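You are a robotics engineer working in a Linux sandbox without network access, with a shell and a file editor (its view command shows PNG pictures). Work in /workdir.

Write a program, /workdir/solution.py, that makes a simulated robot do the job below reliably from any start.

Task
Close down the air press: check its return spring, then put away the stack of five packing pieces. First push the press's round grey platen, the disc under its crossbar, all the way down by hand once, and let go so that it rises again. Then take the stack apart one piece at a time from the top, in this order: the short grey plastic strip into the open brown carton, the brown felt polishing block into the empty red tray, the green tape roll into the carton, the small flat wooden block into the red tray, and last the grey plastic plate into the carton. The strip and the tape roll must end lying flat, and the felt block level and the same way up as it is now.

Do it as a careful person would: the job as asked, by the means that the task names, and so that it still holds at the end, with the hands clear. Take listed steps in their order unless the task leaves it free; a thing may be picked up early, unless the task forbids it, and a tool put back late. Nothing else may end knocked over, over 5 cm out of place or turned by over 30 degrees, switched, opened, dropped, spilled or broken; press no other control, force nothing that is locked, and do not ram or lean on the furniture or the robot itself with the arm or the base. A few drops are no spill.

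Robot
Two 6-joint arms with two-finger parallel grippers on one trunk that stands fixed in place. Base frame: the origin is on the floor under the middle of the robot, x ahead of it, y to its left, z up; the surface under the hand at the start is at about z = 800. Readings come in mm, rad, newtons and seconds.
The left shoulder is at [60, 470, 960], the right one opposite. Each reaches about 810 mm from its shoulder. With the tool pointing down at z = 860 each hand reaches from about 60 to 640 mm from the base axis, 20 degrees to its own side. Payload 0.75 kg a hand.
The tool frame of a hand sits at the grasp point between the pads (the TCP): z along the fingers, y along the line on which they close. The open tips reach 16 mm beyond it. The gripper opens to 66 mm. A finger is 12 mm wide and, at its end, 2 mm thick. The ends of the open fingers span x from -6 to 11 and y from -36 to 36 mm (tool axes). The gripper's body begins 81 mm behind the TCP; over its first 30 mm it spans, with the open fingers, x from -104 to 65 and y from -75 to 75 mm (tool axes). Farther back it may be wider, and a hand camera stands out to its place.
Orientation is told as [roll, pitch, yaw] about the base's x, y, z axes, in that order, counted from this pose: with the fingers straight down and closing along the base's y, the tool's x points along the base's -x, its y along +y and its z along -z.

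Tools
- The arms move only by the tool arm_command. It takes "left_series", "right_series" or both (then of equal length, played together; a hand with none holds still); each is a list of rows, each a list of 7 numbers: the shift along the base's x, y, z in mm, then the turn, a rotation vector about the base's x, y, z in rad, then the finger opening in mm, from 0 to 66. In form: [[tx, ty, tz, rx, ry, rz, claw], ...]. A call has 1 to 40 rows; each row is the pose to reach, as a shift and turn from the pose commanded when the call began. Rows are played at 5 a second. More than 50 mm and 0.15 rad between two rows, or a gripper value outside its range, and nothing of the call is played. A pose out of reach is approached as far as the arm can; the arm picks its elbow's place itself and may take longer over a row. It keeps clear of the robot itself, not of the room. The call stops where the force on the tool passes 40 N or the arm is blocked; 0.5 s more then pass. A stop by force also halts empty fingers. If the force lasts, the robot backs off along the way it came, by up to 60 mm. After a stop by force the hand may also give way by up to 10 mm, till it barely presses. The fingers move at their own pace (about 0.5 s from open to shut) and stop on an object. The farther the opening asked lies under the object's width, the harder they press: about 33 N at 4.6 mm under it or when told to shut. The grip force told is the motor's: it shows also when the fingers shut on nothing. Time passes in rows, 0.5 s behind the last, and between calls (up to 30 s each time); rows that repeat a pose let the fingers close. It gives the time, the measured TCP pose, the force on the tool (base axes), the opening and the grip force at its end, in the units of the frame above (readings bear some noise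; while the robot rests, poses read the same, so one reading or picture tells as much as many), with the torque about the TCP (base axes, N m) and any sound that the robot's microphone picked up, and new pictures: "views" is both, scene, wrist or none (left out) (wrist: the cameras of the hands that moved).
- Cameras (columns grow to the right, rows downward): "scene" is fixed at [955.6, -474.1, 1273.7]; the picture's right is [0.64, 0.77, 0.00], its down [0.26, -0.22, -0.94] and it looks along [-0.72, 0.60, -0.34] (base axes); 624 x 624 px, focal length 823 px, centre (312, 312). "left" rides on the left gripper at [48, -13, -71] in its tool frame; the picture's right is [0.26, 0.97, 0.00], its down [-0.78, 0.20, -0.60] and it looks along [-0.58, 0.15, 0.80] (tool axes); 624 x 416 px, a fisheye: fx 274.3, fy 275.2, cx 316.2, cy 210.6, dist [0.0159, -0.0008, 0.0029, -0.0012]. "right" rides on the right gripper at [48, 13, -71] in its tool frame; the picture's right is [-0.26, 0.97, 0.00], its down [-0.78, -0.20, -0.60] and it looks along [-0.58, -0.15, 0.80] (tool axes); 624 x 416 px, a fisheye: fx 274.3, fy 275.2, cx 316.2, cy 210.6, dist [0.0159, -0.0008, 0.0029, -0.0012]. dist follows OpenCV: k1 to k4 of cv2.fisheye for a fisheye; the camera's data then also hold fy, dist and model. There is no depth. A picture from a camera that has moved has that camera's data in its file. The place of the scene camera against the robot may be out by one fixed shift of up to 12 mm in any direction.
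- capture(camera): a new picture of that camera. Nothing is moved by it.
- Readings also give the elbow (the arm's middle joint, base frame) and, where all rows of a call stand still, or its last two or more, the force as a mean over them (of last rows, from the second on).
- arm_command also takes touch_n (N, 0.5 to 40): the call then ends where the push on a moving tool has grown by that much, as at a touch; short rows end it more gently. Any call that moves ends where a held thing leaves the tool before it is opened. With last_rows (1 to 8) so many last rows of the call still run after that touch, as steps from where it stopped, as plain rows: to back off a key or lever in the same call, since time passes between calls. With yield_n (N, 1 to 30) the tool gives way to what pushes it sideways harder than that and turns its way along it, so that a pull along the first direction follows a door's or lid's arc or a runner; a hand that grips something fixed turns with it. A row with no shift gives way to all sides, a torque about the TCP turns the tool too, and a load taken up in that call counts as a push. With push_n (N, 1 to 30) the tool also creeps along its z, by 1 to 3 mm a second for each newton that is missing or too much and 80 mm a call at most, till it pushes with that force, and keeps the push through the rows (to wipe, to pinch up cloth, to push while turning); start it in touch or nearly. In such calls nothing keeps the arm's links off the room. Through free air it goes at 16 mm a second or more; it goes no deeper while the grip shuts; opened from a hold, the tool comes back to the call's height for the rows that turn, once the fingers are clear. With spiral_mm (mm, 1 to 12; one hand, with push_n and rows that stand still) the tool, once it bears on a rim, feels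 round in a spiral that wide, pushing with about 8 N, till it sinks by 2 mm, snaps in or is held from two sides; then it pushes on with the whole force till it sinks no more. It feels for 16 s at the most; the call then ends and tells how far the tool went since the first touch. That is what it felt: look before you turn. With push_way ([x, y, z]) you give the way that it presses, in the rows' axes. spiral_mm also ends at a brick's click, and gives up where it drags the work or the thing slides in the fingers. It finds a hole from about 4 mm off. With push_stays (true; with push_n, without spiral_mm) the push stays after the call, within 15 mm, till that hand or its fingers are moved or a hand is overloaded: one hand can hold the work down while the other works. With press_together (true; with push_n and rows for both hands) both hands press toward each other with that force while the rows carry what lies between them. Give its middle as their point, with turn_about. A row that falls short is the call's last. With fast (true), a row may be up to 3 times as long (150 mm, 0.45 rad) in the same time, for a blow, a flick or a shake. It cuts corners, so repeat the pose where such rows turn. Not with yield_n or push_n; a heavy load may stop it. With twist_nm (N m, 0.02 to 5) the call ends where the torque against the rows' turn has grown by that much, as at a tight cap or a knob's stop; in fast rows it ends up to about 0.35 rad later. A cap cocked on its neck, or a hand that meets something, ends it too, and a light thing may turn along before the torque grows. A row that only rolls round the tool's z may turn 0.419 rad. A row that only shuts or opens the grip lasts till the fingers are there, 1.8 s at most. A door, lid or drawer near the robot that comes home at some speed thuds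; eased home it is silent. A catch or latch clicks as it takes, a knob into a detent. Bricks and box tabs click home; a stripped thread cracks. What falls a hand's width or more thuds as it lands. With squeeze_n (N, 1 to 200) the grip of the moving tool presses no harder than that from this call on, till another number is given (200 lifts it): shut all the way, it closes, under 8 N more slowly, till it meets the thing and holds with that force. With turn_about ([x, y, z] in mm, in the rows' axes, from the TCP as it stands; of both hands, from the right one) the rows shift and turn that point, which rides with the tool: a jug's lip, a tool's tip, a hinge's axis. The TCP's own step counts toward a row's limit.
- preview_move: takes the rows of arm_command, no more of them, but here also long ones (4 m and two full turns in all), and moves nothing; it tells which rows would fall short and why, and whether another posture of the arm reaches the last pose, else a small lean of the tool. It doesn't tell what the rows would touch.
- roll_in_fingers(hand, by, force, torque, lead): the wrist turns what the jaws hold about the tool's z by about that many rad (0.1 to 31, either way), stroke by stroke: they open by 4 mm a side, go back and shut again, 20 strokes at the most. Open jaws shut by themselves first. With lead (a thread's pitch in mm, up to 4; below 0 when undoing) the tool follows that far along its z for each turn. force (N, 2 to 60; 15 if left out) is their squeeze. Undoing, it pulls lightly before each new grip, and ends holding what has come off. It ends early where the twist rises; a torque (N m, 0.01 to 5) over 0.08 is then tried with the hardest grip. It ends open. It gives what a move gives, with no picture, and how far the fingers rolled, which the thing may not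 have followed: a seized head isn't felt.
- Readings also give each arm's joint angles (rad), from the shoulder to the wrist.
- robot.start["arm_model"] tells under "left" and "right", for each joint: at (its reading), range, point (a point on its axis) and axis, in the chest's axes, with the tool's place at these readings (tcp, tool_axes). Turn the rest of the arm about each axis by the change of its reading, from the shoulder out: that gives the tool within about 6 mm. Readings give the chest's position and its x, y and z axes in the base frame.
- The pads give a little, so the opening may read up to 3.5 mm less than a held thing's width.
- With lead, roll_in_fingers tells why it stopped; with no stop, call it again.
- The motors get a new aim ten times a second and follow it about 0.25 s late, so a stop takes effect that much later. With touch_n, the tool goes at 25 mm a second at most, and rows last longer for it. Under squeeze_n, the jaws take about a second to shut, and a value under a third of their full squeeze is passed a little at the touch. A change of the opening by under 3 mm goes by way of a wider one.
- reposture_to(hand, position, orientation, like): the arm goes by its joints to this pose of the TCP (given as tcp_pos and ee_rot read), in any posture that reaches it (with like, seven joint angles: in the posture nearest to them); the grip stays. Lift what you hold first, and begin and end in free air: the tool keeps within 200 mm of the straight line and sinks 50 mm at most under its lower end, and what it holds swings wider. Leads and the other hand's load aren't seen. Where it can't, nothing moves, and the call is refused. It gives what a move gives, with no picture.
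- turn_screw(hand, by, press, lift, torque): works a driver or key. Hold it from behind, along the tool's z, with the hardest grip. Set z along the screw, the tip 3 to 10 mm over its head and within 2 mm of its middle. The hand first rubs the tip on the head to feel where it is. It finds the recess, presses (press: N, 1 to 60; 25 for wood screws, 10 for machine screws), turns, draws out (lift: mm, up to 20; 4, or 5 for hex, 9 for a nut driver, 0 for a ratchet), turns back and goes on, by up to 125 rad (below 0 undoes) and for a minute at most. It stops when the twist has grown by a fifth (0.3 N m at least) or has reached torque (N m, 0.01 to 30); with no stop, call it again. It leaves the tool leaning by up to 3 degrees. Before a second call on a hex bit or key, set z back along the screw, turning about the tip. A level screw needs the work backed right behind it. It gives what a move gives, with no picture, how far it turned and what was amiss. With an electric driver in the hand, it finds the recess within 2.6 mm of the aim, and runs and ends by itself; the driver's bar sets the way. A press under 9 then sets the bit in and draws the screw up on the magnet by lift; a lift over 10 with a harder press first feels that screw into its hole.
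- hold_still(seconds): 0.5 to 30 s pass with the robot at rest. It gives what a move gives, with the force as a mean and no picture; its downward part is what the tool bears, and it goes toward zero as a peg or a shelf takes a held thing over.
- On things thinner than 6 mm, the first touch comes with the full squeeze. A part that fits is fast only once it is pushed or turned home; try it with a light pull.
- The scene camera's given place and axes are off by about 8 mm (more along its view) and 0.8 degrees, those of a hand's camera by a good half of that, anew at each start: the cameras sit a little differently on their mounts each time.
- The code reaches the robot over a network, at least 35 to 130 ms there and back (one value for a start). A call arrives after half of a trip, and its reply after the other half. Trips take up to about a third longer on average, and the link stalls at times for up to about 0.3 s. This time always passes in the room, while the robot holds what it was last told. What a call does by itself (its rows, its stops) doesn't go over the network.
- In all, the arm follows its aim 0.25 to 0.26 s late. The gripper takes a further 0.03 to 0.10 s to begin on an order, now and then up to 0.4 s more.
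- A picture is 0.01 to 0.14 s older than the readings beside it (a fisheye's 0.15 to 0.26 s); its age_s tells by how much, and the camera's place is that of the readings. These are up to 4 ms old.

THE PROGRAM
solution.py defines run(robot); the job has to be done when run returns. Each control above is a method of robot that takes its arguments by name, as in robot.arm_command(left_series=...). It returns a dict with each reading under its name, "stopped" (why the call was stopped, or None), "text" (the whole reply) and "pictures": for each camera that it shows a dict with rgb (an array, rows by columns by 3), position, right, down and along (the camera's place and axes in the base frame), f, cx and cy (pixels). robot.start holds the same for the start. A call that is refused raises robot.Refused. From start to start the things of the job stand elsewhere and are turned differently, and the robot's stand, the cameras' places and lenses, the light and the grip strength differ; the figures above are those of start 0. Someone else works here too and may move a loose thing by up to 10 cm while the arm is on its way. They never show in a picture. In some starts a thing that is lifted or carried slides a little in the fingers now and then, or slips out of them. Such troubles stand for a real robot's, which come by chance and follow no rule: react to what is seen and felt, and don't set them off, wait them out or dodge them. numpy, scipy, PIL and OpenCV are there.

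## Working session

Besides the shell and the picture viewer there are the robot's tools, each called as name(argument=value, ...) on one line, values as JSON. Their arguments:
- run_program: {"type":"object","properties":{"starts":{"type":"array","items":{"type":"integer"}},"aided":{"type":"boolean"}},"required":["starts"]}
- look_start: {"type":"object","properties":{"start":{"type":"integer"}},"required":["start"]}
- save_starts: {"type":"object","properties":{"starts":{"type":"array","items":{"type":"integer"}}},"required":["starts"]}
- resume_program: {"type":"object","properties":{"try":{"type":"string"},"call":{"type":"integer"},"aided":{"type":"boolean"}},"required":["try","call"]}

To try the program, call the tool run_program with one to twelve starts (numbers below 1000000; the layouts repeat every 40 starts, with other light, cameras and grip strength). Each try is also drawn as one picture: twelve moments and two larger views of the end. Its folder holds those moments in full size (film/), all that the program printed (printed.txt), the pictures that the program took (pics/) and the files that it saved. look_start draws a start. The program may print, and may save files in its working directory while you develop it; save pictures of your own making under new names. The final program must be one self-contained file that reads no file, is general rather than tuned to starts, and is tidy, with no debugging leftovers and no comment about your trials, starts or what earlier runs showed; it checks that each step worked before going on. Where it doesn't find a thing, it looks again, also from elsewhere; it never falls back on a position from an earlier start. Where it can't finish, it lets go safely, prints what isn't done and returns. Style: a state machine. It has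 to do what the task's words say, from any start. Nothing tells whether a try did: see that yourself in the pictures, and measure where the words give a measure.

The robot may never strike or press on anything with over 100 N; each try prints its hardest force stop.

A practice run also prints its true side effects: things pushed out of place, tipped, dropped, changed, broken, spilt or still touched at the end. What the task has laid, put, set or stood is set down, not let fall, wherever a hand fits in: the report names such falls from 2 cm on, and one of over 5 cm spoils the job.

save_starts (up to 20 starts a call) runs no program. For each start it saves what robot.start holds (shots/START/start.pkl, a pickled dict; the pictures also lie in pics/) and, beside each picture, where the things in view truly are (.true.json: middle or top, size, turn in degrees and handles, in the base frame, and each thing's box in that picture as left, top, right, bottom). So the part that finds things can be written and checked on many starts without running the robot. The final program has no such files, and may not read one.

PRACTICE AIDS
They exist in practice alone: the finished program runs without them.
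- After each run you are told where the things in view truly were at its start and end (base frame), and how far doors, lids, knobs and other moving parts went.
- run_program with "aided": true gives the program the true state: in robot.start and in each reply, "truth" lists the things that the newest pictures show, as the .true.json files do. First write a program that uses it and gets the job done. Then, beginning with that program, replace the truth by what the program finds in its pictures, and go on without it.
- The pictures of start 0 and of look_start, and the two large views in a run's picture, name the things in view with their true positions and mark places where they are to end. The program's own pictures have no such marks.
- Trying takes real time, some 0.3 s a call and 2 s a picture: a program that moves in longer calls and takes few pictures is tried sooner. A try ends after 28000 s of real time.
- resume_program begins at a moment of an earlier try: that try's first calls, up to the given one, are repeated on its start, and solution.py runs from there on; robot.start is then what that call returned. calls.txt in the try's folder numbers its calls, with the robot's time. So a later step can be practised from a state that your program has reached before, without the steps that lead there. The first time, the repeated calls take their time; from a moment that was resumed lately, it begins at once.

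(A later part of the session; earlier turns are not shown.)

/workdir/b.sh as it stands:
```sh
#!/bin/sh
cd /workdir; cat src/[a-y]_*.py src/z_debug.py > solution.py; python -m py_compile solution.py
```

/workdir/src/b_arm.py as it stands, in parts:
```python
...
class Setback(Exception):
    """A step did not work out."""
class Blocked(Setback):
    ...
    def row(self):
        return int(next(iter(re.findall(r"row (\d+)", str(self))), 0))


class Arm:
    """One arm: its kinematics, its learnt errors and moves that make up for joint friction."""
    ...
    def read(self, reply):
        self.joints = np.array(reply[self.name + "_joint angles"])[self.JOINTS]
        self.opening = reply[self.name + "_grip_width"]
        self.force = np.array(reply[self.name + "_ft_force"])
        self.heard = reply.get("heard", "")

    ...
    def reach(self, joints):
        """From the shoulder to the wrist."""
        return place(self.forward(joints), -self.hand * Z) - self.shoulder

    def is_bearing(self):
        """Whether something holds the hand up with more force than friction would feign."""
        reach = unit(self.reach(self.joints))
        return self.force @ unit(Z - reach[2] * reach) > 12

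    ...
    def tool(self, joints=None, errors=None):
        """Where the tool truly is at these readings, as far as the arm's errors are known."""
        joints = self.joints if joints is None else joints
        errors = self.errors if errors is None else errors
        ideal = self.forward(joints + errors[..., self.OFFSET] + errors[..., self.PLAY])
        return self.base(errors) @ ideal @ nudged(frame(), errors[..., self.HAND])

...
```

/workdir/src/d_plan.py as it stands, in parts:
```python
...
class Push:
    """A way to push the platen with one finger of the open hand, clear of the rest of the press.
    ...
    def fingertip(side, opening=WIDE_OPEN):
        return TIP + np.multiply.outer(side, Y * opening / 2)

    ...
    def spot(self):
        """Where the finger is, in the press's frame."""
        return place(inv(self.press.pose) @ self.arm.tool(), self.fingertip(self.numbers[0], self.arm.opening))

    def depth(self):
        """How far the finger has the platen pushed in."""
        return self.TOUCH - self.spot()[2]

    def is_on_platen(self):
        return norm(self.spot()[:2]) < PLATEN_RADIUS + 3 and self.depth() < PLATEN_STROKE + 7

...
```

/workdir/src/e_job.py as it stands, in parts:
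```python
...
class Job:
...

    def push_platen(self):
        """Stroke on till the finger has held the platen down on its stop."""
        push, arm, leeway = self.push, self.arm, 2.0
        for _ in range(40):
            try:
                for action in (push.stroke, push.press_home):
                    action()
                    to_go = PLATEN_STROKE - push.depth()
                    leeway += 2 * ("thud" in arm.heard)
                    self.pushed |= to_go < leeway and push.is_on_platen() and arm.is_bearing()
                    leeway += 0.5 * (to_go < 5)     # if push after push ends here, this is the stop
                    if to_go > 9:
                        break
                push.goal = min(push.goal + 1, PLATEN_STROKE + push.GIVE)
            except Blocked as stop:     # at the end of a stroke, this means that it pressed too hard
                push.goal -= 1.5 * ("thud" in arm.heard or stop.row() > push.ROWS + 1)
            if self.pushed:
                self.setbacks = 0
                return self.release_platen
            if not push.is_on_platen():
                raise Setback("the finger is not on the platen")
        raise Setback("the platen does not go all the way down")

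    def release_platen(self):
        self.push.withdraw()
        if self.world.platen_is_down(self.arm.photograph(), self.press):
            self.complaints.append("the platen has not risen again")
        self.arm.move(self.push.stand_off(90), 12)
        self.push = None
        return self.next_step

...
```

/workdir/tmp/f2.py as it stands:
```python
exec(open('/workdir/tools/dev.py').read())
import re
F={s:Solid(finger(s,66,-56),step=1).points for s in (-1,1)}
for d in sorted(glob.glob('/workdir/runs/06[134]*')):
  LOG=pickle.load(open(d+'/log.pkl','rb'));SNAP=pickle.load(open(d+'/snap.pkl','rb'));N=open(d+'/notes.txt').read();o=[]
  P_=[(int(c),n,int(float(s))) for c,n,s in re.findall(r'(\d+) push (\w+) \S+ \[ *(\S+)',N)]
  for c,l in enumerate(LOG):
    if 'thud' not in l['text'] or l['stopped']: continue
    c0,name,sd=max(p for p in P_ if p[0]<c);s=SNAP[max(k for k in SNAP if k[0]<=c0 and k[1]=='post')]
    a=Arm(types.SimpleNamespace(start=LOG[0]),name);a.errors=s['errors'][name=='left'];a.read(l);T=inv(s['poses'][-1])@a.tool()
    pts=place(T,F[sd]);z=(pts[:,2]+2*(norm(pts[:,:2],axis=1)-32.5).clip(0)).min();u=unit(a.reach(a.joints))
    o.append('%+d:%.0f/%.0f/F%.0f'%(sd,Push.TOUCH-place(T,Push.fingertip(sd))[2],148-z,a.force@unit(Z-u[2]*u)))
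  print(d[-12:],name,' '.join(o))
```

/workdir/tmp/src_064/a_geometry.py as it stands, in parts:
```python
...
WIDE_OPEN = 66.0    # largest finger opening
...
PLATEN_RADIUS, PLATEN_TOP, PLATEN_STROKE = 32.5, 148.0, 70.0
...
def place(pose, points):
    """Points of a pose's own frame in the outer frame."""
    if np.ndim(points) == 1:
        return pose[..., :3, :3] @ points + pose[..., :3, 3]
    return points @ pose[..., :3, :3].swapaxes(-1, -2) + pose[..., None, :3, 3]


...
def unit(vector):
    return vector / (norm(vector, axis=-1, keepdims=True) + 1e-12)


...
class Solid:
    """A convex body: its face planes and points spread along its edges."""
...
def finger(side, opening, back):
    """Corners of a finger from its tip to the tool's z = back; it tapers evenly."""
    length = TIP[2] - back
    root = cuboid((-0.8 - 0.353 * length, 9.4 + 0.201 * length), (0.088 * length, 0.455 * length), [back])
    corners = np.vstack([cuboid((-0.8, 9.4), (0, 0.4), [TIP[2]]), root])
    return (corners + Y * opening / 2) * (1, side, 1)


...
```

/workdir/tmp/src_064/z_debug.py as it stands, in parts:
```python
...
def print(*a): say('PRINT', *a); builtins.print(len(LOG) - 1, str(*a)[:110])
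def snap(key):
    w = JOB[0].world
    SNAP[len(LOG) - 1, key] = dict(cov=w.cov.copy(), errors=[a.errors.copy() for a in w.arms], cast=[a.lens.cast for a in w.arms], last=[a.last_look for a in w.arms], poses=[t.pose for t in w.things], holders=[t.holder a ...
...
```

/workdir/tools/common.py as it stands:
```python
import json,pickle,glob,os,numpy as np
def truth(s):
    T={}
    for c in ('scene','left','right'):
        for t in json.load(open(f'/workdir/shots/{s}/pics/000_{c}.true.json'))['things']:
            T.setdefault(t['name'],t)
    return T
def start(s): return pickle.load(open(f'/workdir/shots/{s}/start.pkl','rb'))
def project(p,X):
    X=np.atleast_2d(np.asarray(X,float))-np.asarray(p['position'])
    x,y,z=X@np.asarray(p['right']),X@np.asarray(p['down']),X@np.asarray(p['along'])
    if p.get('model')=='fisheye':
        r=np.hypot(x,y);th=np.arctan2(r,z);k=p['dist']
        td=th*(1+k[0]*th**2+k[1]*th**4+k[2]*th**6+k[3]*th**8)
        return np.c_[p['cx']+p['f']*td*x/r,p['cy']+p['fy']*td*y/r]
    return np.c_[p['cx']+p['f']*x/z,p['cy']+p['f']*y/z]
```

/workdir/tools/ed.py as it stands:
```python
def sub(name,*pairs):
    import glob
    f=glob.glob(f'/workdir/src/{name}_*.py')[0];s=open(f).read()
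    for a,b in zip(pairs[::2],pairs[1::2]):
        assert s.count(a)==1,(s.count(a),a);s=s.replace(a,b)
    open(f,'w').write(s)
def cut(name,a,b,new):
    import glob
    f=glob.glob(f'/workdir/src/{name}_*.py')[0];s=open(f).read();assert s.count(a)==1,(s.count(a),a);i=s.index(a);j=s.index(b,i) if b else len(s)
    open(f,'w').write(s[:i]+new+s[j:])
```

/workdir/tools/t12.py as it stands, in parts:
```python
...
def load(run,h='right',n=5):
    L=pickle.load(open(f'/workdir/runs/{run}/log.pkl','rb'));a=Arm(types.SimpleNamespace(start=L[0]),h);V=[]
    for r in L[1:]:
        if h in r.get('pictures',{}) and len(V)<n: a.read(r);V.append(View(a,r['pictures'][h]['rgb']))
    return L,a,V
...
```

```bash
cd /workdir && cat > tmp/f3.py <<'E'
exec(open('/workdir/tools/dev.py').read())
import re
F={s:Solid(finger(s,66,-56),step=1).points for s in (-1,1)}
ALL=[]
for d in sorted(glob.glob('/workdir/runs/06[5]*')):
  LOG=pickle.load(open(d+'/log.pkl','rb'));SNAP=pickle.load(open(d+'/snap.pkl','rb'));N=open(d+'/notes.txt').read();o=[]
  P_=[(int(c),n,int(float(s))) for c,n,s in re.findall(r'(\d+) push (\w+) \S+ \[ *(\S+)',N)]
  T_=[float(x) for x in re.findall(r'\[(\d+\.\d)\]',''.join(l for l in N.split('\n') if ' R ' in l))]
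  for c,l in enumerate(LOG):
    if c<=P_[0][0] or l['stopped']: continue
    c0,name,sd=max(p for p in P_ if p[0]<c);s=SNAP[max(k for k in SNAP if k[0]<=c0 and k[1]=='post')]
    a=Arm(types.SimpleNamespace(start=LOG[0]),name);a.errors=s['errors'][name=='left'];a.read(l);T=inv(s['poses'][-1])@a.tool()
    pts=place(T,F[sd]);z=(pts[:,2]+2*(norm(pts[:,:2],axis=1)-32.5).clip(0)).min();u=unit(a.reach(a.joints))
    if 148-z>60: o.append('%.0f/%.0f/%.0f w%.0f F%.0f'%(Push.TOUCH-place(T,Push.fingertip(sd,a.opening))[2],Push.TOUCH-place(T,Push.fingertip(sd))[2],148-z,a.opening,a.force@unit(Z-u[2]*u)))
  print(d[-12:],name,sd,' | '.join(o),T_)
E
python tmp/f3.py; python tmp/f2.py | cut -c1-200
```

```text
065_start243 right 1 69/73/70 w57 F26 | 70/74/71 w56 F31 | 67/70/67 w60 F32 | 69/72/70 w60 F27 | 69/73/70 w58 F29 [70.0, 70.0, 67.5, 69.6, 70.0]
065_start245 left 1 67/69/69 w61 F34 | 67/69/69 w60 F33 | 67/70/69 w60 F36 | 66/69/68 w60 F37 | 65/68/67 w61 F36 | 67/70/69 w60 F34 | 66/69/68 w61 F33 | 60/61/60 w63 F18 | 67/69/69 w61 F31 | 65/67/67 w62 F33 [70.0, 70.0, 70.0, 70.0, 70.0, 70.0, 70.0, 70.0, 70.0]
065_start259 right -1 70/70/70 w66 F31 | 71/71/70 w66 F29 | 64/64/64 w66 F29 | 71/71/71 w65 F32 | 70/70/69 w66 F27 [70.0, 70.0, 65.2, 70.0, 70.0]
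065_start268 right 1 69/73/70 w59 F31 | 70/72/70 w60 F30 | 70/72/69 w60 F29 | 69/73/70 w59 F30 [70.0, 70.0, 61.2, 70.0, 70.0]
061_start160 left +1:69/69/F32 +1:68/68/F30 +1:69/69/F28 +1:69/70/F33 +1:68/69/F35
061_start162 right +1:72/70/F28 +1:72/70/F28 +1:73/71/F29 +1:72/70/F27 +1:73/71/F27 +1:72/70/F30
061_start179 right -1:69/69/F26 -1:70/70/F29 -1:69/69/F24 -1:69/69/F26 -1:70/69/F27
061_start180 right -1:71/70/F31 -1:71/70/F30 -1:71/70/F29 -1:71/70/F30 -1:71/70/F28
061_start203 right +1:72/70/F28 +1:72/69/F30 +1:72/69/F24 +1:72/69/F31
061_start212 right +1:73/70/F31 +1:70/67/F37 +1:73/70/F33
061_start228 right +1:76/73/F29 +1:74/70/F31 +1:75/71/F26 +1:71/68/F34 +1:68/65/F32
063_start160 left +1:69/70/F33 +1:70/70/F31 +1:68/68/F32 +1:70/70/F33 -1:72/71/F32 -1:68/68/F32 -1:71/71/F30 -1:71/71/F34
063_start186 right +1:68/68/F27 +1:68/68/F32 +1:69/68/F28 -1:70/69/F29 -1:70/70/F28 -1:70/70/F30 -1:71/70/F26
063_start203 right +1:74/71/F26 +1:73/70/F28 +1:71/69/F27 +1:73/71/F29 -1:66/66/F29
063_start212 right +1:73/70/F28 +1:75/72/F26 +1:75/72/F32 -1:70/69/F31 -1:70/68/F27 -1:70/69/F29 -1:69/67/F33
063_start228 right +1:73/70/F28 +1:72/69/F32 +1:75/72/F31 -1:72/69/F30 -1:73/69/F31 -1:70/68/F30
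064_start240 left +1:68/68/F33
064_start241 right -1:71/70/F31
064_start242 right -1:69/69/F28
064_start243 right +1:74/72/F26
064_start244 right +1:68/67/F32
064_start245 right 
064_start248 right -1:69/69/F31
064_start249 right +1:67/67/F30
064_start252 right +1:71/68/F31
064_start259 right -1:66/66/F30
064_start260 right -1:70/69/F26
064_start268 right +1:69/66/F28
```

```bash
cd /workdir && cat > tmp/e.py <<'E'
from ed import *
sub('d','''        """How far the finger has the platen pushed in."""
        return self.TOUCH - self.spot()[2]
''','''        """How far the fingertip has gone since it met the platen."""
        return self.TOUCH - self.spot()[2]

    def travel_left(self):
        """How far the platen can be over its stop, given the finger's lowest point on it."""
        edges = Solid(finger(self.numbers[0], WIDE_OPEN, -56), step=1).points
        x, y, z = place(inv(self.press.pose) @ self.arm.tool(), edges).T
        return (z + 2 * (np.hypot(x, y) - PLATEN_RADIUS).clip(0)).min() - PLATEN_TOP + PLATEN_STROKE
''')
cut('e','    def push_platen(self):','    def release_platen(self):','''    def push_platen(self):
        """Stroke on till the finger has held the platen down on its stop."""
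        push, arm, leeway = self.push, self.arm, 1.5
        for _ in range(40):
            try:
                for action in (push.stroke, push.press_home):
                    action()
                    left = push.travel_left()
                    leeway += 2.5 * ("thud" in arm.heard)
                    self.pushed |= left < leeway and push.is_on_platen() and arm.is_bearing()
                    leeway += 0.5 * (left < 5)      # if push after push ends here, this is the stop
                    if not 2 < left < 9:
                        break
                push.goal = min(push.goal + 1, PLATEN_STROKE + push.GIVE)
            except Blocked as stop:     # at the end of a stroke, this means that it pressed too hard
                push.goal -= 1.5 * ("thud" in arm.heard or stop.row() > push.ROWS + 1)
                leeway += "thud" in arm.heard
            if self.pushed:
                self.setbacks = 0
                return self.release_platen
            if not push.is_on_platen():
                raise Setback("the finger is not on the platen")
        raise Setback("the platen does not go all the way down")

''')
E
PYTHONPATH=tools python tmp/e.py; ./b.sh
```

```text
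(no output)
```

run_program(starts=[259,299,286,287,290,291,293,294,295,296,297,298])

```text
start 259: the program ran to its end; ended at 390 s after 154 calls; force stops 5, the hardest at 40 N; side effects: none; picture: runs/066_start259/film.png
truly, at the start (base frame, mm): press platen middle [751.0, -193.0, 946.0], slid to -0.0 (shut 0.0, open 70.0); short grey plastic strip middle [460.0, -180.0, 882.0], turned -90.0 degrees; coaster carton middle [496.0, -3.0, 822.0], turned -35.0 degrees; felt polishing block middle [460.0, -180.0, 858.0], turned -90.0 degrees; red parts tray middle [377.0, -316.0, 816.0], turned -168.0 degrees; insulating tape middle [460.0, -180.0, 832.0], turned -90.0 degrees; wooden packing piece middle [460.0, -180.0, 819.0], turned -90.0 degrees; grey plastic plate middle [460.0, -180.0, 807.0], turned -90.0 degrees; clamp pad middle [627.0, -284.0, 830.0], slid to -0.0 (shut 0.0, open 30.0)
truly, at the end (base frame, mm): press platen middle [751.0, -193.0, 946.0], slid to -0.0 (shut 0.0, open 70.0); short grey plastic strip middle [510.0, -17.0, 812.0], turned -146.0 degrees; coaster carton middle [493.0, -2.0, 822.0], turned -34.0 degrees; felt polishing block middle [354.0, -335.0, 820.0], turned 142.0 degrees; red parts tray middle [374.0, -313.0, 816.0], turned -169.0 degrees; insulating tape middle [492.0, 26.0, 813.0], turned -72.0 degrees; wooden packing piece middle [401.0, -298.0, 808.0], turned -39.0 degrees; grey plastic plate middle [491.0, 4.0, 830.0], turned -124.0 degrees
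truly, parts that move: press platen slides from 0 (shut) to 70 (open) mm: -0 at the start, -0 to 68.8 on the way, -0 at the end; clamp pad slides from 0 (shut) to 30 (open) mm: -0 at the start, -0 to -0 on the way, -0 at the end; fittings drawer slides from 0 (shut) to 340 (open) mm: 0 at the start, 0 to 0 on the way, 0 at the end; tools drawer slides from 0 (shut) to 340 (open) mm: 0 at the start, 0 to 0 on the way, 0 at the end; transfer pusher slides from 0 (shut) to 122 (open) mm: -0 at the start, -0 to -0 on the way, -0 at the end; packing drawer slides from 0 (shut) to 340 (open) mm: 0 at the start, 0 to 0 on the way, 0 at the end
154 The job is done.

start 299: the program ran to its end; ended at 390 s after 159 calls; force stops 4, the hardest at 41 N; side effects: none; picture: runs/066_start299/film.png
truly, at the start (base frame, mm): press platen middle [751.0, -193.0, 946.0], slid to -0.0 (shut 0.0, open 70.0); short grey plastic strip middle [460.0, -180.0, 882.0], turned -90.0 degrees; coaster carton middle [496.0, -3.0, 822.0], turned -35.0 degrees; felt polishing block middle [460.0, -180.0, 858.0], turned -90.0 degrees; red parts tray middle [377.0, -316.0, 816.0], turned -168.0 degrees; insulating tape middle [460.0, -180.0, 832.0], turned -90.0 degrees; wooden packing piece middle [460.0, -180.0, 819.0], turned -90.0 degrees; grey plastic plate middle [460.0, -180.0, 807.0], turned -90.0 degrees; grooved pine coaster middle [655.0, 505.0, 806.0], turned -82.0 degrees; clamp pad middle [627.0, -284.0, 830.0], slid to -0.0 (shut 0.0, open 30.0); cork pad middle [665.0, 365.0, 811.0], turned -90.0 degrees; cork pad middle [666.0, 363.0, 808.0], turned -93.0 degrees; cork pad middle [665.0, 366.0, 805.0], turned -88.0 degrees; green cork tray middle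 [665.0, 365.0, 809.0], turned -90.0 degrees; grooved pine coaster middle [650.0, 640.0, 806.0], turned -96.0 degrees; tools drawer middle [456.0, 457.0, 675.0], slid to 0.0 (shut 0.0, open 340.0)
truly, at the end (base frame, mm): press platen middle [751.0, -193.0, 946.0], slid to -0.0 (shut 0.0, open 70.0); short grey plastic strip middle [509.0, -18.0, 812.0], turned -150.0 degrees; coaster carton middle [495.0, -3.0, 822.0], turned -35.0 degrees; felt polishing block middle [407.0, -321.0, 820.0], turned 61.0 degrees; red parts tray middle [379.0, -312.0, 816.0], turned -169.0 degrees; insulating tape middle [496.0, 24.0, 813.0], turned -163.0 degrees; wooden packing piece middle [350.0, -307.0, 808.0], turned 62.0 degrees; grey plastic plate middle [493.0, 2.0, 830.0], turned 55.0 degrees
truly, parts that move: press platen slides from 0 (shut) to 70 (open) mm: -0 at the start, -0 to 70 on the way, -0 at the end; clamp pad slides from 0 (shut) to 30 (open) mm: -0 at the start, -0 to -0 on the way, -0 at the end; tools drawer slides from 0 (shut) to 340 (open) mm: 0 at the start, 0 to 0 on the way, 0 at the end; fittings drawer slides from 0 (shut) to 340 (open) mm: 0 at the start, 0 to 0 on the way, 0 at the end; transfer pusher slides from 0 (shut) to 122 (open) mm: -0 at the start, -0 to -0 on the way, -0 at the end; black vacuum lever turns from -25 (shut) to 25 (open) degrees: -25 at the start, -25 to -25 on the way, -25 at the end; packing drawer slides from 0 (shut) to 340 (open) mm: 0 at the start, 0 to 0 on the way, 0 at the end
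159 The job is done.

start 286: the program ran to its end; ended at 413 s after 151 calls; force stops 0; side effects: none; picture: runs/066_start286/film.png
truly, at the start (base frame, mm): press platen middle [651.0, -43.0, 946.0], slid to -0.0 (shut 0.0, open 70.0); short grey plastic strip middle [360.0, -30.0, 882.0], turned -90.0 degrees; coaster carton middle [369.0, 173.0, 822.0], turned 71.0 degrees; felt polishing block middle [360.0, -30.0, 858.0], turned -90.0 degrees; red parts tray middle [319.0, -155.0, 816.0], turned -1.0 degrees; insulating tape middle [360.0, -30.0, 832.0], turned -90.0 degrees; wooden packing piece middle [360.0, -30.0, 819.0], turned -90.0 degrees; grey plastic plate middle [360.0, -30.0, 807.0], turned -90.0 degrees; clamp pad middle [527.0, -134.0, 830.0], slid to -0.0 (shut 0.0, open 30.0); pine blank middle [572.0, 247.0, 834.0], turned -88.0 degrees; pine blank middle [571.0, 247.0, 822.0], turned -88.0 degrees; pine blank middle [572.0, 247.0, 810.0], turned -90.0 degrees; blue parts box middle [570.0, 305.0, 822.0], turned -90.0 degrees; pine blank middle [569.0, 362.0, 834.0], turned -89.0 degrees; pine blank middle [570.0, 364.0, 822.0], turned -90.0 degrees; pine blank middle [570.0, 362.0, 810.0], turned -88.0 degrees
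truly, at the end (base frame, mm): press platen middle [651.0, -43.0, 946.0], slid to -0.0 (shut 0.0, open 70.0); short grey plastic strip middle [368.0, 195.0, 812.0], turned 9.0 degrees; coaster carton middle [369.0, 174.0, 822.0], turned 71.0 degrees; felt polishing block middle [293.0, -169.0, 820.0], turned -51.0 degrees; red parts tray middle [319.0, -155.0, 816.0], turned -1.0 degrees; insulating tape middle [379.0, 150.0, 813.0], turned -79.0 degrees; wooden packing piece middle [349.0, -142.0, 808.0], turned 129.0 degrees; grey plastic plate middle [373.0, 167.0, 830.0], turned -108.0 degrees; mill door middle [474.0, -773.0, 1110.0], turned to 0.0 degrees (shut 0.0, open 110.0); long grey plastic bar middle [520.0, -481.0, 809.0], turned -90.0 degrees; clear acrylic offcut middle [444.0, -404.0, 755.0], turned -108.0 degrees; pine blank middle [569.0, 362.0, 834.0], turned -89.0 degrees; cork scrap middle [607.0, -387.0, 879.0], turned -90.0 degrees; pine blank middle [570.0, 364.0, 822.0], turned -90.0 degrees; cork pad middle [565.0, 515.0, 811.0], turned -90.0 degrees; cork pad middle [566.0, 513.0, 808.0], turned -93.0 degrees
truly, parts that move: press platen slides from 0 (shut) to 70 (open) mm: -0 at the start, -0 to 70 on the way, -0 at the end; clamp pad slides from 0 (shut) to 30 (open) mm: -0 at the start, -0 to -0 on the way, -0 at the end; fittings drawer slides from 0 (shut) to 340 (open) mm: 0 at the start, 0 to 0 on the way, 0 at the end; transfer pusher slides from 0 (shut) to 122 (open) mm: -0 at the start, -0 to -0 on the way, -0 at the end; mill door turns from 0 (shut) to 110 (open) degrees: 0 at the start, 0 to 0 on the way, 0 at the end
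151 The job is done.

start 287: the program ran to its end; ended at 426 s after 157 calls; force stops 3, the hardest at 49 N; side effects: none; picture: runs/066_start287/film.png
truly, at the start (base frame, mm): press platen middle [651.0, -43.0, 946.0], slid to -0.0 (shut 0.0, open 70.0); short grey plastic strip middle [360.0, -30.0, 882.0], turned -90.0 degrees; coaster carton middle [360.0, 104.0, 822.0], turned -110.0 degrees; felt polishing block middle [360.0, -30.0, 858.0], turned -90.0 degrees; red parts tray middle [318.0, -175.0, 816.0], turned -105.0 degrees; insulating tape middle [360.0, -30.0, 832.0], turned -90.0 degrees; wooden packing piece middle [360.0, -30.0, 819.0], turned -90.0 degrees; grey plastic plate middle [360.0, -30.0, 807.0], turned -90.0 degrees; clamp pad middle [527.0, -134.0, 830.0], slid to -0.0 (shut 0.0, open 30.0); black suction head middle [653.0, -295.0, 885.0], turned -90.0 degrees; pine blank middle [572.0, 247.0, 834.0], turned -88.0 degrees; grooved pine coaster middle [669.0, -164.0, 864.0], turned -90.0 degrees; clear acrylic offcut middle [444.0, -404.0, 755.0], turned -108.0 degrees; pine blank middle [571.0, 247.0, 822.0], turned -88.0 degrees; fittings drawer middle [356.0, 43.0, 675.0], slid to 0.0 (shut 0.0, open 340.0); cork scrap middle [627.0, -389.0, 879.0], turned -90.0 degrees
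truly, at the end (base frame, mm): press platen middle [651.0, -43.0, 946.0], slid to -0.0 (shut 0.0, open 70.0); short grey plastic strip middle [339.0, 111.0, 812.0], turned -134.0 degrees; coaster carton middle [360.0, 103.0, 822.0], turned -110.0 degrees; felt polishing block middle [297.0, -197.0, 820.0], turned 124.0 degrees; red parts tray middle [318.0, -175.0, 816.0], turned -105.0 degrees; insulating tape middle [373.0, 79.0, 813.0], turned -55.0 degrees; wooden packing piece middle [341.0, -151.0, 808.0], turned -55.0 degrees; grey plastic plate middle [360.0, 94.0, 830.0], turned 161.0 degrees; mill door middle [474.0, -773.0, 1110.0], turned to 0.0 degrees (shut 0.0, open 110.0); clear acrylic offcut middle [444.0, -404.0, 755.0], turned -108.0 degrees; long grey plastic bar middle [520.0, -481.0, 809.0], turned -90.0 degrees; pine blank middle [569.0, 362.0, 834.0], turned -89.0 degrees; cork scrap middle [607.0, -387.0, 879.0], turned -90.0 degrees; cork pad middle [565.0, 515.0, 811.0], turned -90.0 degrees; pine blank middle [570.0, 364.0, 822.0], turned -90.0 degrees; cork pad middle [566.0, 513.0, 808.0], turned -93.0 degrees
truly, parts that move: press platen slides from 0 (shut) to 70 (open) mm: -0 at the start, -0 to 70 on the way, -0 at the end; clamp pad slides from 0 (shut) to 30 (open) mm: -0 at the start, -0 to -0 on the way, -0 at the end; fittings drawer slides from 0 (shut) to 340 (open) mm: 0 at the start, 0 to 0 on the way, 0 at the end; transfer pusher slides from 0 (shut) to 122 (open) mm: -0 at the start, -0 to -0 on the way, -0 at the end; mill door turns from 0 (shut) to 110 (open) degrees: 0 at the start, 0 to 0 on the way, 0 at the end; black vacuum lever turns from -25 (shut) to 25 (open) degrees: -25 at the start, -25 to -25 on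 the way, -25 at the end
157 The job is done.

start 290: the program ran to its end; ended at 391 s after 151 calls; force stops 0; side effects: none; picture: runs/066_start290/film.png
truly, at the start (base frame, mm): press platen middle [651.0, -143.0, 946.0], slid to -0.0 (shut 0.0, open 70.0); short grey plastic strip middle [360.0, -130.0, 882.0], turned -90.0 degrees; coaster carton middle [392.0, 32.0, 822.0], turned 166.0 degrees; felt polishing block middle [360.0, -130.0, 858.0], turned -90.0 degrees; red parts tray middle [329.0, -285.0, 816.0], turned 15.0 degrees; insulating tape middle [360.0, -130.0, 832.0], turned -90.0 degrees; wooden packing piece middle [360.0, -130.0, 819.0], turned -90.0 degrees; grey plastic plate middle [360.0, -130.0, 807.0], turned -90.0 degrees; clamp pad middle [527.0, -234.0, 830.0], slid to -0.0 (shut 0.0, open 30.0); black suction head middle [653.0, -395.0, 885.0], turned -90.0 degrees; grooved pine coaster middle [669.0, -265.0, 864.0], turned -90.0 degrees; transfer pusher middle [681.0, -369.0, 873.0], slid to -0.0 (shut 0.0, open 122.0); clear acrylic offcut middle [444.0, -504.0, 755.0], turned -108.0 degrees; pine blank middle [572.0, 147.0, 834.0], turned -88.0 degrees; pine blank middle [571.0, 147.0, 822.0], turned -88.0 degrees; pine blank middle [572.0, 147.0, 810.0], turned -90.0 degrees
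truly, at the end (base frame, mm): press platen middle [651.0, -143.0, 946.0], slid to -0.0 (shut 0.0, open 70.0); short grey plastic strip middle [409.0, 21.0, 812.0], turned 48.0 degrees; coaster carton middle [392.0, 32.0, 822.0], turned 166.0 degrees; felt polishing block middle [355.0, -266.0, 820.0], turned -34.0 degrees; red parts tray middle [331.0, -286.0, 816.0], turned 15.0 degrees; insulating tape middle [379.0, 55.0, 813.0], turned 101.0 degrees; wooden packing piece middle [306.0, -306.0, 808.0], turned 145.0 degrees; grey plastic plate middle [387.0, 38.0, 830.0], turned 76.0 degrees; clear acrylic offcut middle [444.0, -504.0, 755.0], turned -108.0 degrees; long grey plastic bar middle [520.0, -581.0, 809.0], turned -90.0 degrees; cork pad middle [565.0, 415.0, 811.0], turned -90.0 degrees; cork pad middle [566.0, 416.0, 805.0], turned -88.0 degrees; green cork tray middle [565.0, 415.0, 809.0], turned -90.0 degrees; grooved pine coaster middle [555.0, 555.0, 806.0], turned -82.0 degrees; clamp pad middle [527.0, -234.0, 830.0], slid to -0.0 (shut 0.0, open 30.0); cork scrap middle [627.0, -489.0, 879.0], turned -90.0 degrees
truly, parts that move: press platen slides from 0 (shut) to 70 (open) mm: -0 at the start, -0 to 70 on the way, -0 at the end; clamp pad slides from 0 (shut) to 30 (open) mm: -0 at the start, -0 to -0 on the way, -0 at the end; transfer pusher slides from 0 (shut) to 122 (open) mm: -0 at the start, -0 to -0 on the way, -0 at the end; fittings drawer slides from 0 (shut) to 340 (open) mm: 0 at the start, 0 to 0 on the way, 0 at the end; tools drawer slides from 0 (shut) to 340 (open) mm: 0 at the start, 0 to 0 on the way, 0 at the end
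151 The job is done.

start 291: the program ran to its end; ended at 314 s after 115 calls; force stops 35, the hardest at 61 N; side effects: none; picture: runs/066_start291/film.png
truly, at the start (base frame, mm): press platen middle [651.0, -93.0, 946.0], slid to -0.0 (shut 0.0, open 70.0); short grey plastic strip middle [360.0, -80.0, 882.0], turned -90.0 degrees; coaster carton middle [341.0, 95.0, 822.0], turned 158.0 degrees; felt polishing block middle [360.0, -80.0, 858.0], turned -90.0 degrees; red parts tray middle [323.0, -251.0, 816.0], turned -102.0 degrees; insulating tape middle [360.0, -80.0, 832.0], turned -90.0 degrees; wooden packing piece middle [360.0, -80.0, 819.0], turned -90.0 degrees; grey plastic plate middle [360.0, -80.0, 807.0], turned -90.0 degrees; clamp pad middle [527.0, -184.0, 830.0], slid to -0.0 (shut 0.0, open 30.0); pine blank middle [572.0, 197.0, 834.0], turned -88.0 degrees; pine blank middle [571.0, 197.0, 822.0], turned -88.0 degrees; pine blank middle [572.0, 197.0, 810.0], turned -90.0 degrees; fittings drawer middle [356.0, -7.0, 675.0], slid to 0.0 (shut 0.0, open 340.0); blue parts box middle [570.0, 255.0, 822.0], turned -90.0 degrees
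truly, at the end (base frame, mm): press platen middle [651.0, -93.0, 946.0], slid to -0.0 (shut 0.0, open 70.0); short grey plastic strip middle [360.0, -80.0, 882.0], turned -90.0 degrees; coaster carton middle [341.0, 95.0, 822.0], turned 158.0 degrees; felt polishing block middle [360.0, -80.0, 858.0], turned -90.0 degrees; red parts tray middle [323.0, -251.0, 816.0], turned -102.0 degrees; insulating tape middle [360.0, -80.0, 832.0], turned -90.0 degrees; wooden packing piece middle [360.0, -80.0, 819.0], turned -90.0 degrees; grey plastic plate middle [360.0, -80.0, 807.0], turned -90.0 degrees; clear acrylic offcut middle [444.0, -454.0, 755.0], turned -108.0 degrees; long grey plastic bar middle [520.0, -531.0, 809.0], turned -90.0 degrees; cork scrap middle [607.0, -438.0, 879.0], turned -90.0 degrees; mill door middle [474.0, -823.0, 1110.0], turned to 0.0 degrees (shut 0.0, open 110.0); pine blank middle [569.0, 312.0, 834.0], turned -89.0 degrees; pine blank middle [570.0, 314.0, 822.0], turned -91.0 degrees; cork scrap middle [627.0, -439.0, 879.0], turned -90.0 degrees
truly, parts that move: press platen slides from 0 (shut) to 70 (open) mm: -0 at the start, -0 to 66.1 on the way, -0 at the end; clamp pad slides from 0 (shut) to 30 (open) mm: -0 at the start, -0 to -0 on the way, -0 at the end; fittings drawer slides from 0 (shut) to 340 (open) mm: 0 at the start, 0 to 0 on the way, 0 at the end; transfer pusher slides from 0 (shut) to 122 (open) mm: -0 at the start, -0 to -0 on the way, -0 at the end; mill door turns from 0 (shut) to 110 (open) degrees: 0 at the start, 0 to 0 on the way, 0 at the end; black vacuum lever turns from -25 (shut) to 25 (open) degrees: -25 at the start, -25 to -25 on the way, -25 at the end
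31 Setback in 'push_platen': the finger is not on the platen
98 Setback in 'push_platen': the finger is not on the platen
101 Setback in 'recover': the finger does not come off the platen
104 Setback in 'recover': the finger does not come off the platen
107 Setback in 'recover': the finger does not come off the platen
111 Setback in 'recover': the finger does not come off the platen
115 Not done: the platen is not pushed all the way down; the strip is not laid in the carton; the felt block is no

start 293: the program ran to its end; ended at 425 s after 163 calls; force stops 3, the hardest at 41 N; side effects: none; picture: runs/066_start293/film.png
truly, at the start (base frame, mm): press platen middle [651.0, -93.0, 946.0], slid to -0.0 (shut 0.0, open 70.0); short grey plastic strip middle [360.0, -80.0, 882.0], turned -90.0 degrees; coaster carton middle [375.0, 99.0, 822.0], turned -28.0 degrees; felt polishing block middle [360.0, -80.0, 858.0], turned -90.0 degrees; red parts tray middle [321.0, -216.0, 816.0], turned 2.0 degrees; insulating tape middle [360.0, -80.0, 832.0], turned -90.0 degrees; wooden packing piece middle [360.0, -80.0, 819.0], turned -90.0 degrees; grey plastic plate middle [360.0, -80.0, 807.0], turned -90.0 degrees; clamp pad middle [527.0, -184.0, 830.0], slid to -0.0 (shut 0.0, open 30.0); black suction head middle [653.0, -345.0, 885.0], turned -90.0 degrees; grooved pine coaster middle [669.0, -214.0, 864.0], turned -90.0 degrees; pine blank middle [572.0, 197.0, 834.0], turned -88.0 degrees; pine blank middle [571.0, 197.0, 822.0], turned -88.0 degrees
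truly, at the end (base frame, mm): press platen middle [651.0, -93.0, 946.0], slid to -0.0 (shut 0.0, open 70.0); short grey plastic strip middle [391.0, 91.0, 812.0], turned -146.0 degrees; coaster carton middle [375.0, 99.0, 822.0], turned -28.0 degrees; felt polishing block middle [347.0, -204.0, 820.0], turned 131.0 degrees; red parts tray middle [323.0, -218.0, 816.0], turned 2.0 degrees; insulating tape middle [366.0, 128.0, 813.0], turned 86.0 degrees; wooden packing piece middle [294.0, -234.0, 808.0], turned 131.0 degrees; grey plastic plate middle [375.0, 109.0, 830.0], turned -23.0 degrees; clear acrylic offcut middle [444.0, -454.0, 755.0], turned -108.0 degrees; long grey plastic bar middle [520.0, -531.0, 809.0], turned -90.0 degrees; cork pad middle [565.0, 465.0, 811.0], turned -90.0 degrees; cork pad middle [566.0, 463.0, 808.0], turned -93.0 degrees; green cork tray middle [565.0, 465.0, 809.0], turned -90.0 degrees; mill door middle [474.0, -823.0, 1110.0], turned to 0.0 degrees (shut 0.0, open 110.0); cork scrap middle [627.0, -439.0, 879.0], turned -90.0 degrees; pine blank middle [569.0, 312.0, 834.0], turned -89.0 degrees
truly, parts that move: press platen slides from 0 (shut) to 70 (open) mm: -0 at the start, -0 to 67.7 on the way, -0 at the end; clamp pad slides from 0 (shut) to 30 (open) mm: -0 at the start, -0 to -0 on the way, -0 at the end; fittings drawer slides from 0 (shut) to 340 (open) mm: 0 at the start, 0 to 0 on the way, 0 at the end; transfer pusher slides from 0 (shut) to 122 (open) mm: -0 at the start, -0 to -0 on the way, -0 at the end; mill door turns from 0 (shut) to 110 (open) degrees: 0 at the start, 0 to 0 on the way, 0 at the end
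163 The job is done.

start 294: the program ran to its end; ended at 565 s after 214 calls; force stops 4, the hardest at 40 N; side effects: none; picture: runs/066_start294/film.png
truly, at the start (base frame, mm): press platen middle [701.0, -143.0, 946.0], slid to -0.0 (shut 0.0, open 70.0); short grey plastic strip middle [410.0, -130.0, 882.0], turned -90.0 degrees; coaster carton middle [452.0, 58.0, 822.0], turned -109.0 degrees; felt polishing block middle [410.0, -130.0, 858.0], turned -90.0 degrees; red parts tray middle [392.0, -300.0, 816.0], turned -114.0 degrees; insulating tape middle [410.0, -130.0, 832.0], turned -90.0 degrees; wooden packing piece middle [410.0, -130.0, 819.0], turned -90.0 degrees; grey plastic plate middle [410.0, -130.0, 807.0], turned -90.0 degrees; clamp pad middle [577.0, -234.0, 830.0], slid to -0.0 (shut 0.0, open 30.0); pine blank middle [622.0, 147.0, 834.0], turned -88.0 degrees; pine blank middle [621.0, 147.0, 822.0], turned -88.0 degrees
truly, at the end (base frame, mm): press platen middle [701.0, -143.0, 946.0], slid to -0.0 (shut 0.0, open 70.0); short grey plastic strip middle [450.0, 42.0, 812.0], turned -108.0 degrees; coaster carton middle [409.0, 58.0, 822.0], turned -103.0 degrees; felt polishing block middle [403.0, -325.0, 820.0], turned 18.0 degrees; red parts tray middle [395.0, -301.0, 816.0], turned -114.0 degrees; insulating tape middle [416.0, 66.0, 821.0], turned -119.0 degrees; wooden packing piece middle [408.0, -125.0, 819.0], turned -91.0 degrees; grey plastic plate middle [408.0, -128.0, 807.0], turned -91.0 degrees; clear acrylic offcut middle [494.0, -504.0, 755.0], turned -108.0 degrees
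truly, parts that move: press platen slides from 0 (shut) to 70 (open) mm: -0 at the start, -0 to 70 on the way, -0 at the end; clamp pad slides from 0 (shut) to 30 (open) mm: -0 at the start, -0 to -0 on the way, -0 at the end; fittings drawer slides from 0 (shut) to 340 (open) mm: 0 at the start, 0 to 0 on the way, 0 at the end; transfer pusher slides from 0 (shut) to 122 (open) mm: -0 at the start, -0 to -0 on the way, -0 at the end; black vacuum lever turns from -25 (shut) to 25 (open) degrees: -25 at the start, -25 to -25 on the way, -25 at the end; packing drawer slides from 0 (shut) to 340 (open) mm: 0 at the start, 0 to 0 on the way, 0 at the end
104 Setback in 'inspect': the tape roll does not seem to lie well in the carton
125 Setback in 'grasp': the fingers did not close on the wooden block
135 Setback in 'grasp': the fingers did not close on the wooden block
139 Setback in 'reach': the wooden block is not seen where it should be
165 Setback in 'set_down': stopped in row 8 (right hand): the force on the tool passed its limit at 40 N (the read
190 Setback in 'set_down': stopped in row 8 (right hand): the force on the tool passed its limit at 40 N (the read
209 Setback in 'set_down': stopped in row 8 (right hand): the force on the tool passed its limit at 40 N (the read
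214 Not done: the wooden block is not laid in the red tray; the plate is not laid in the carton.

start 295: the program ran to its end; ended at 423 s after 157 calls; force stops 2, the hardest at 41 N; side effects: none; picture: runs/066_start295/film.png
truly, at the start (base frame, mm): press platen middle [651.0, -93.0, 946.0], slid to -0.0 (shut 0.0, open 70.0); short grey plastic strip middle [360.0, -80.0, 882.0], turned -90.0 degrees; coaster carton middle [386.0, 65.0, 822.0], turned 135.0 degrees; felt polishing block middle [360.0, -80.0, 858.0], turned -90.0 degrees; red parts tray middle [329.0, -277.0, 816.0], turned 178.0 degrees; insulating tape middle [360.0, -80.0, 832.0], turned -90.0 degrees; wooden packing piece middle [360.0, -80.0, 819.0], turned -90.0 degrees; grey plastic plate middle [360.0, -80.0, 807.0], turned -90.0 degrees; clamp pad middle [527.0, -184.0, 830.0], slid to -0.0 (shut 0.0, open 30.0); pine blank middle [572.0, 197.0, 834.0], turned -88.0 degrees; pine blank middle [571.0, 197.0, 822.0], turned -88.0 degrees; pine blank middle [572.0, 197.0, 810.0], turned -90.0 degrees; fittings drawer middle [356.0, -7.0, 675.0], slid to 0.0 (shut 0.0, open 340.0); black suction head middle [653.0, -345.0, 885.0], turned -90.0 degrees; grooved pine coaster middle [669.0, -214.0, 864.0], turned -90.0 degrees
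truly, at the end (base frame, mm): press platen middle [651.0, -93.0, 946.0], slid to -0.0 (shut 0.0, open 70.0); short grey plastic strip middle [370.0, 77.0, 812.0], turned -114.0 degrees; coaster carton middle [387.0, 64.0, 822.0], turned 135.0 degrees; felt polishing block middle [357.0, -264.0, 820.0], turned 129.0 degrees; red parts tray middle [329.0, -277.0, 816.0], turned 178.0 degrees; insulating tape middle [415.0, 63.0, 813.0], turned -20.0 degrees; wooden packing piece middle [302.0, -290.0, 808.0], turned 129.0 degrees; grey plastic plate middle [394.0, 71.0, 830.0], turned -34.0 degrees; clear acrylic offcut middle [444.0, -454.0, 755.0], turned -108.0 degrees; long grey plastic bar middle [520.0, -531.0, 809.0], turned -90.0 degrees; cork scrap middle [607.0, -437.0, 879.0], turned -90.0 degrees; mill door middle [474.0, -823.0, 1110.0], turned to 0.0 degrees (shut 0.0, open 110.0); pine blank middle [569.0, 312.0, 834.0], turned -89.0 degrees; cork scrap middle [627.0, -439.0, 879.0], turned -90.0 degrees
truly, parts that move: press platen slides from 0 (shut) to 70 (open) mm: -0 at the start, -0 to 70 on the way, -0 at the end; clamp pad slides from 0 (shut) to 30 (open) mm: -0 at the start, -0 to -0 on the way, -0 at the end; fittings drawer slides from 0 (shut) to 340 (open) mm: 0 at the start, 0 to 0 on the way, 0 at the end; transfer pusher slides from 0 (shut) to 122 (open) mm: -0 at the start, -0 to -0 on the way, -0 at the end; mill door turns from 0 (shut) to 110 (open) degrees: 0 at the start, 0 to 0 on the way, 0 at the end
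157 The job is done.

start 296: the program ran to its end; ended at 435 s after 158 calls; force stops 0; side effects: none; picture: runs/066_start296/film.png
truly, at the start (base frame, mm): press platen middle [651.0, -43.0, 946.0], slid to -0.0 (shut 0.0, open 70.0); short grey plastic strip middle [360.0, -30.0, 882.0], turned -90.0 degrees; coaster carton middle [352.0, 192.0, 822.0], turned -160.0 degrees; felt polishing block middle [360.0, -30.0, 858.0], turned -90.0 degrees; red parts tray middle [291.0, -226.0, 816.0], turned 175.0 degrees; insulating tape middle [360.0, -30.0, 832.0], turned -90.0 degrees; wooden packing piece middle [360.0, -30.0, 819.0], turned -90.0 degrees; grey plastic plate middle [360.0, -30.0, 807.0], turned -90.0 degrees; clamp pad middle [527.0, -134.0, 830.0], slid to -0.0 (shut 0.0, open 30.0); pine blank middle [572.0, 247.0, 834.0], turned -88.0 degrees; pine blank middle [571.0, 247.0, 822.0], turned -88.0 degrees; pine blank middle [572.0, 247.0, 810.0], turned -90.0 degrees
truly, at the end (base frame, mm): press platen middle [651.0, -43.0, 946.0], slid to -0.0 (shut 0.0, open 70.0); short grey plastic strip middle [373.0, 198.0, 812.0], turned 86.0 degrees; coaster carton middle [353.0, 192.0, 822.0], turned -160.0 degrees; felt polishing block middle [267.0, -213.0, 820.0], turned 45.0 degrees; red parts tray middle [291.0, -226.0, 816.0], turned 175.0 degrees; insulating tape middle [328.0, 203.0, 813.0], turned 109.0 degrees; wooden packing piece middle [317.0, -245.0, 808.0], turned -136.0 degrees; grey plastic plate middle [348.0, 199.0, 830.0], turned 22.0 degrees; mill door middle [474.0, -773.0, 1110.0], turned to 0.0 degrees (shut 0.0, open 110.0); long grey plastic bar middle [520.0, -481.0, 809.0], turned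 -90.0 degrees; clear acrylic offcut middle [444.0, -404.0, 755.0], turned -108.0 degrees; cork scrap middle [607.0, -388.0, 879.0], turned -90.0 degrees; cork scrap middle [627.0, -389.0, 879.0], turned -90.0 degrees
truly, parts that move: press platen slides from 0 (shut) to 70 (open) mm: -0 at the start, -0 to 70 on the way, -0 at the end; clamp pad slides from 0 (shut) to 30 (open) mm: -0 at the start, -0 to -0 on the way, -0 at the end; fittings drawer slides from 0 (shut) to 340 (open) mm: 0 at the start, 0 to 0 on the way, 0 at the end; transfer pusher slides from 0 (shut) to 122 (open) mm: -0 at the start, -0 to -0 on the way, -0 at the end; mill door turns from 0 (shut) to 110 (open) degrees: 0 at the start, 0 to 0 on the way, 0 at the end; black vacuum lever turns from -25 (shut) to 25 (open) degrees: -25 at the start, -25 to -25 on the way, -25 at the end
158 The job is done.

start 297: the program ran to its end; ended at 396 s after 154 calls; force stops 1, the hardest at 40 N; side effects: none; picture: runs/066_start297/film.png
truly, at the start (base frame, mm): press platen middle [651.0, -93.0, 946.0], slid to -0.0 (shut 0.0, open 70.0); short grey plastic strip middle [360.0, -80.0, 882.0], turned -90.0 degrees; coaster carton middle [366.0, 98.0, 822.0], turned 55.0 degrees; felt polishing block middle [360.0, -80.0, 858.0], turned -90.0 degrees; red parts tray middle [316.0, -274.0, 816.0], turned 178.0 degrees; insulating tape middle [360.0, -80.0, 832.0], turned -90.0 degrees; wooden packing piece middle [360.0, -80.0, 819.0], turned -90.0 degrees; grey plastic plate middle [360.0, -80.0, 807.0], turned -90.0 degrees; clamp pad middle [527.0, -184.0, 830.0], slid to -0.0 (shut 0.0, open 30.0); pine blank middle [572.0, 197.0, 834.0], turned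 -88.0 degrees; pine blank middle [571.0, 197.0, 822.0], turned -88.0 degrees; pine blank middle [572.0, 197.0, 810.0], turned -90.0 degrees; fittings drawer middle [356.0, -7.0, 675.0], slid to 0.0 (shut 0.0, open 340.0)
truly, at the end (base frame, mm): press platen middle [651.0, -93.0, 946.0], slid to -0.0 (shut 0.0, open 70.0); short grey plastic strip middle [344.0, 106.0, 812.0], turned -109.0 degrees; coaster carton middle [366.0, 98.0, 822.0], turned 55.0 degrees; felt polishing block middle [289.0, -287.0, 820.0], turned -48.0 degrees; red parts tray middle [316.0, -274.0, 816.0], turned 178.0 degrees; insulating tape middle [394.0, 104.0, 813.0], turned -18.0 degrees; wooden packing piece middle [343.0, -259.0, 808.0], turned -47.0 degrees; grey plastic plate middle [372.0, 105.0, 830.0], turned -27.0 degrees; clear acrylic offcut middle [444.0, -454.0, 755.0], turned -108.0 degrees; long grey plastic bar middle [520.0, -531.0, 809.0], turned -90.0 degrees; cork pad middle [565.0, 465.0, 811.0], turned -90.0 degrees; cork pad middle [566.0, 463.0, 808.0], turned -93.0 degrees; green cork tray middle [565.0, 465.0, 809.0], turned -90.0 degrees; mill door middle [474.0, -823.0, 1110.0], turned to 0.0 degrees (shut 0.0, open 110.0); pine blank middle [569.0, 312.0, 834.0], turned -89.0 degrees; cork scrap middle [627.0, -439.0, 879.0], turned -90.0 degrees
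truly, parts that move: press platen slides from 0 (shut) to 70 (open) mm: -0 at the start, -0 to 70 on the way, -0 at the end; clamp pad slides from 0 (shut) to 30 (open) mm: -0 at the start, -0 to -0 on the way, -0 at the end; fittings drawer slides from 0 (shut) to 340 (open) mm: 0 at the start, 0 to 0 on the way, 0 at the end; transfer pusher slides from 0 (shut) to 122 (open) mm: -0 at the start, -0 to -0 on the way, -0 at the end; mill door turns from 0 (shut) to 110 (open) degrees: 0 at the start, 0 to 0 on the way, 0 at the end
154 The job is done.

start 298: the program ran to its end; ended at 374 s after 144 calls; force stops 0; side effects: none; picture: runs/066_start298/film.png
truly, at the start (base frame, mm): press platen middle [651.0, -143.0, 946.0], slid to -0.0 (shut 0.0, open 70.0); short grey plastic strip middle [360.0, -130.0, 882.0], turned -90.0 degrees; coaster carton middle [392.0, 29.0, 822.0], turned -34.0 degrees; felt polishing block middle [360.0, -130.0, 858.0], turned -90.0 degrees; red parts tray middle [330.0, -314.0, 816.0], turned -167.0 degrees; insulating tape middle [360.0, -130.0, 832.0], turned -90.0 degrees; wooden packing piece middle [360.0, -130.0, 819.0], turned -90.0 degrees; grey plastic plate middle [360.0, -130.0, 807.0], turned -90.0 degrees; clamp pad middle [527.0, -234.0, 830.0], slid to -0.0 (shut 0.0, open 30.0); pine blank middle [572.0, 147.0, 834.0], turned -88.0 degrees; pine blank middle [571.0, 147.0, 822.0], turned -88.0 degrees; pine blank middle [572.0, 147.0, 810.0], turned -90.0 degrees; blue parts box middle [570.0, 205.0, 822.0], turned -90.0 degrees; pine blank middle [569.0, 262.0, 834.0], turned -89.0 degrees
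truly, at the end (base frame, mm): press platen middle [651.0, -143.0, 946.0], slid to -0.0 (shut 0.0, open 70.0); short grey plastic strip middle [403.0, 12.0, 812.0], turned -151.0 degrees; coaster carton middle [392.0, 29.0, 822.0], turned -34.0 degrees; felt polishing block middle [349.0, -293.0, 820.0], turned -36.0 degrees; red parts tray middle [327.0, -312.0, 816.0], turned -167.0 degrees; insulating tape middle [387.0, 56.0, 813.0], turned 30.0 degrees; wooden packing piece middle [308.0, -334.0, 808.0], turned 143.0 degrees; grey plastic plate middle [389.0, 35.0, 830.0], turned 55.0 degrees; clear acrylic offcut middle [444.0, -504.0, 755.0], turned -108.0 degrees; long grey plastic bar middle [520.0, -581.0, 809.0], turned -90.0 degrees; cork pad middle [565.0, 415.0, 811.0], turned -90.0 degrees; green cork tray middle [565.0, 415.0, 809.0], turned -90.0 degrees; cork scrap middle [627.0, -489.0, 879.0], turned -90.0 degrees; clamp pad middle [527.0, -234.0, 830.0], slid to -0.0 (shut 0.0, open 30.0)
truly, parts that move: press platen slides from 0 (shut) to 70 (open) mm: -0 at the start, -0 to 70 on the way, -0 at the end; clamp pad slides from 0 (shut) to 30 (open) mm: -0 at the start, -0 to -0 on the way, -0 at the end; tools drawer slides from 0 (shut) to 340 (open) mm: 0 at the start, 0 to 0 on the way, 0 at the end; fittings drawer slides from 0 (shut) to 340 (open) mm: 0 at the start, 0 to 0 on the way, 0 at the end; transfer pusher slides from 0 (shut) to 122 (open) mm: -0 at the start, -0 to -0 on the way, -0 at the end
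144 The job is done.
```

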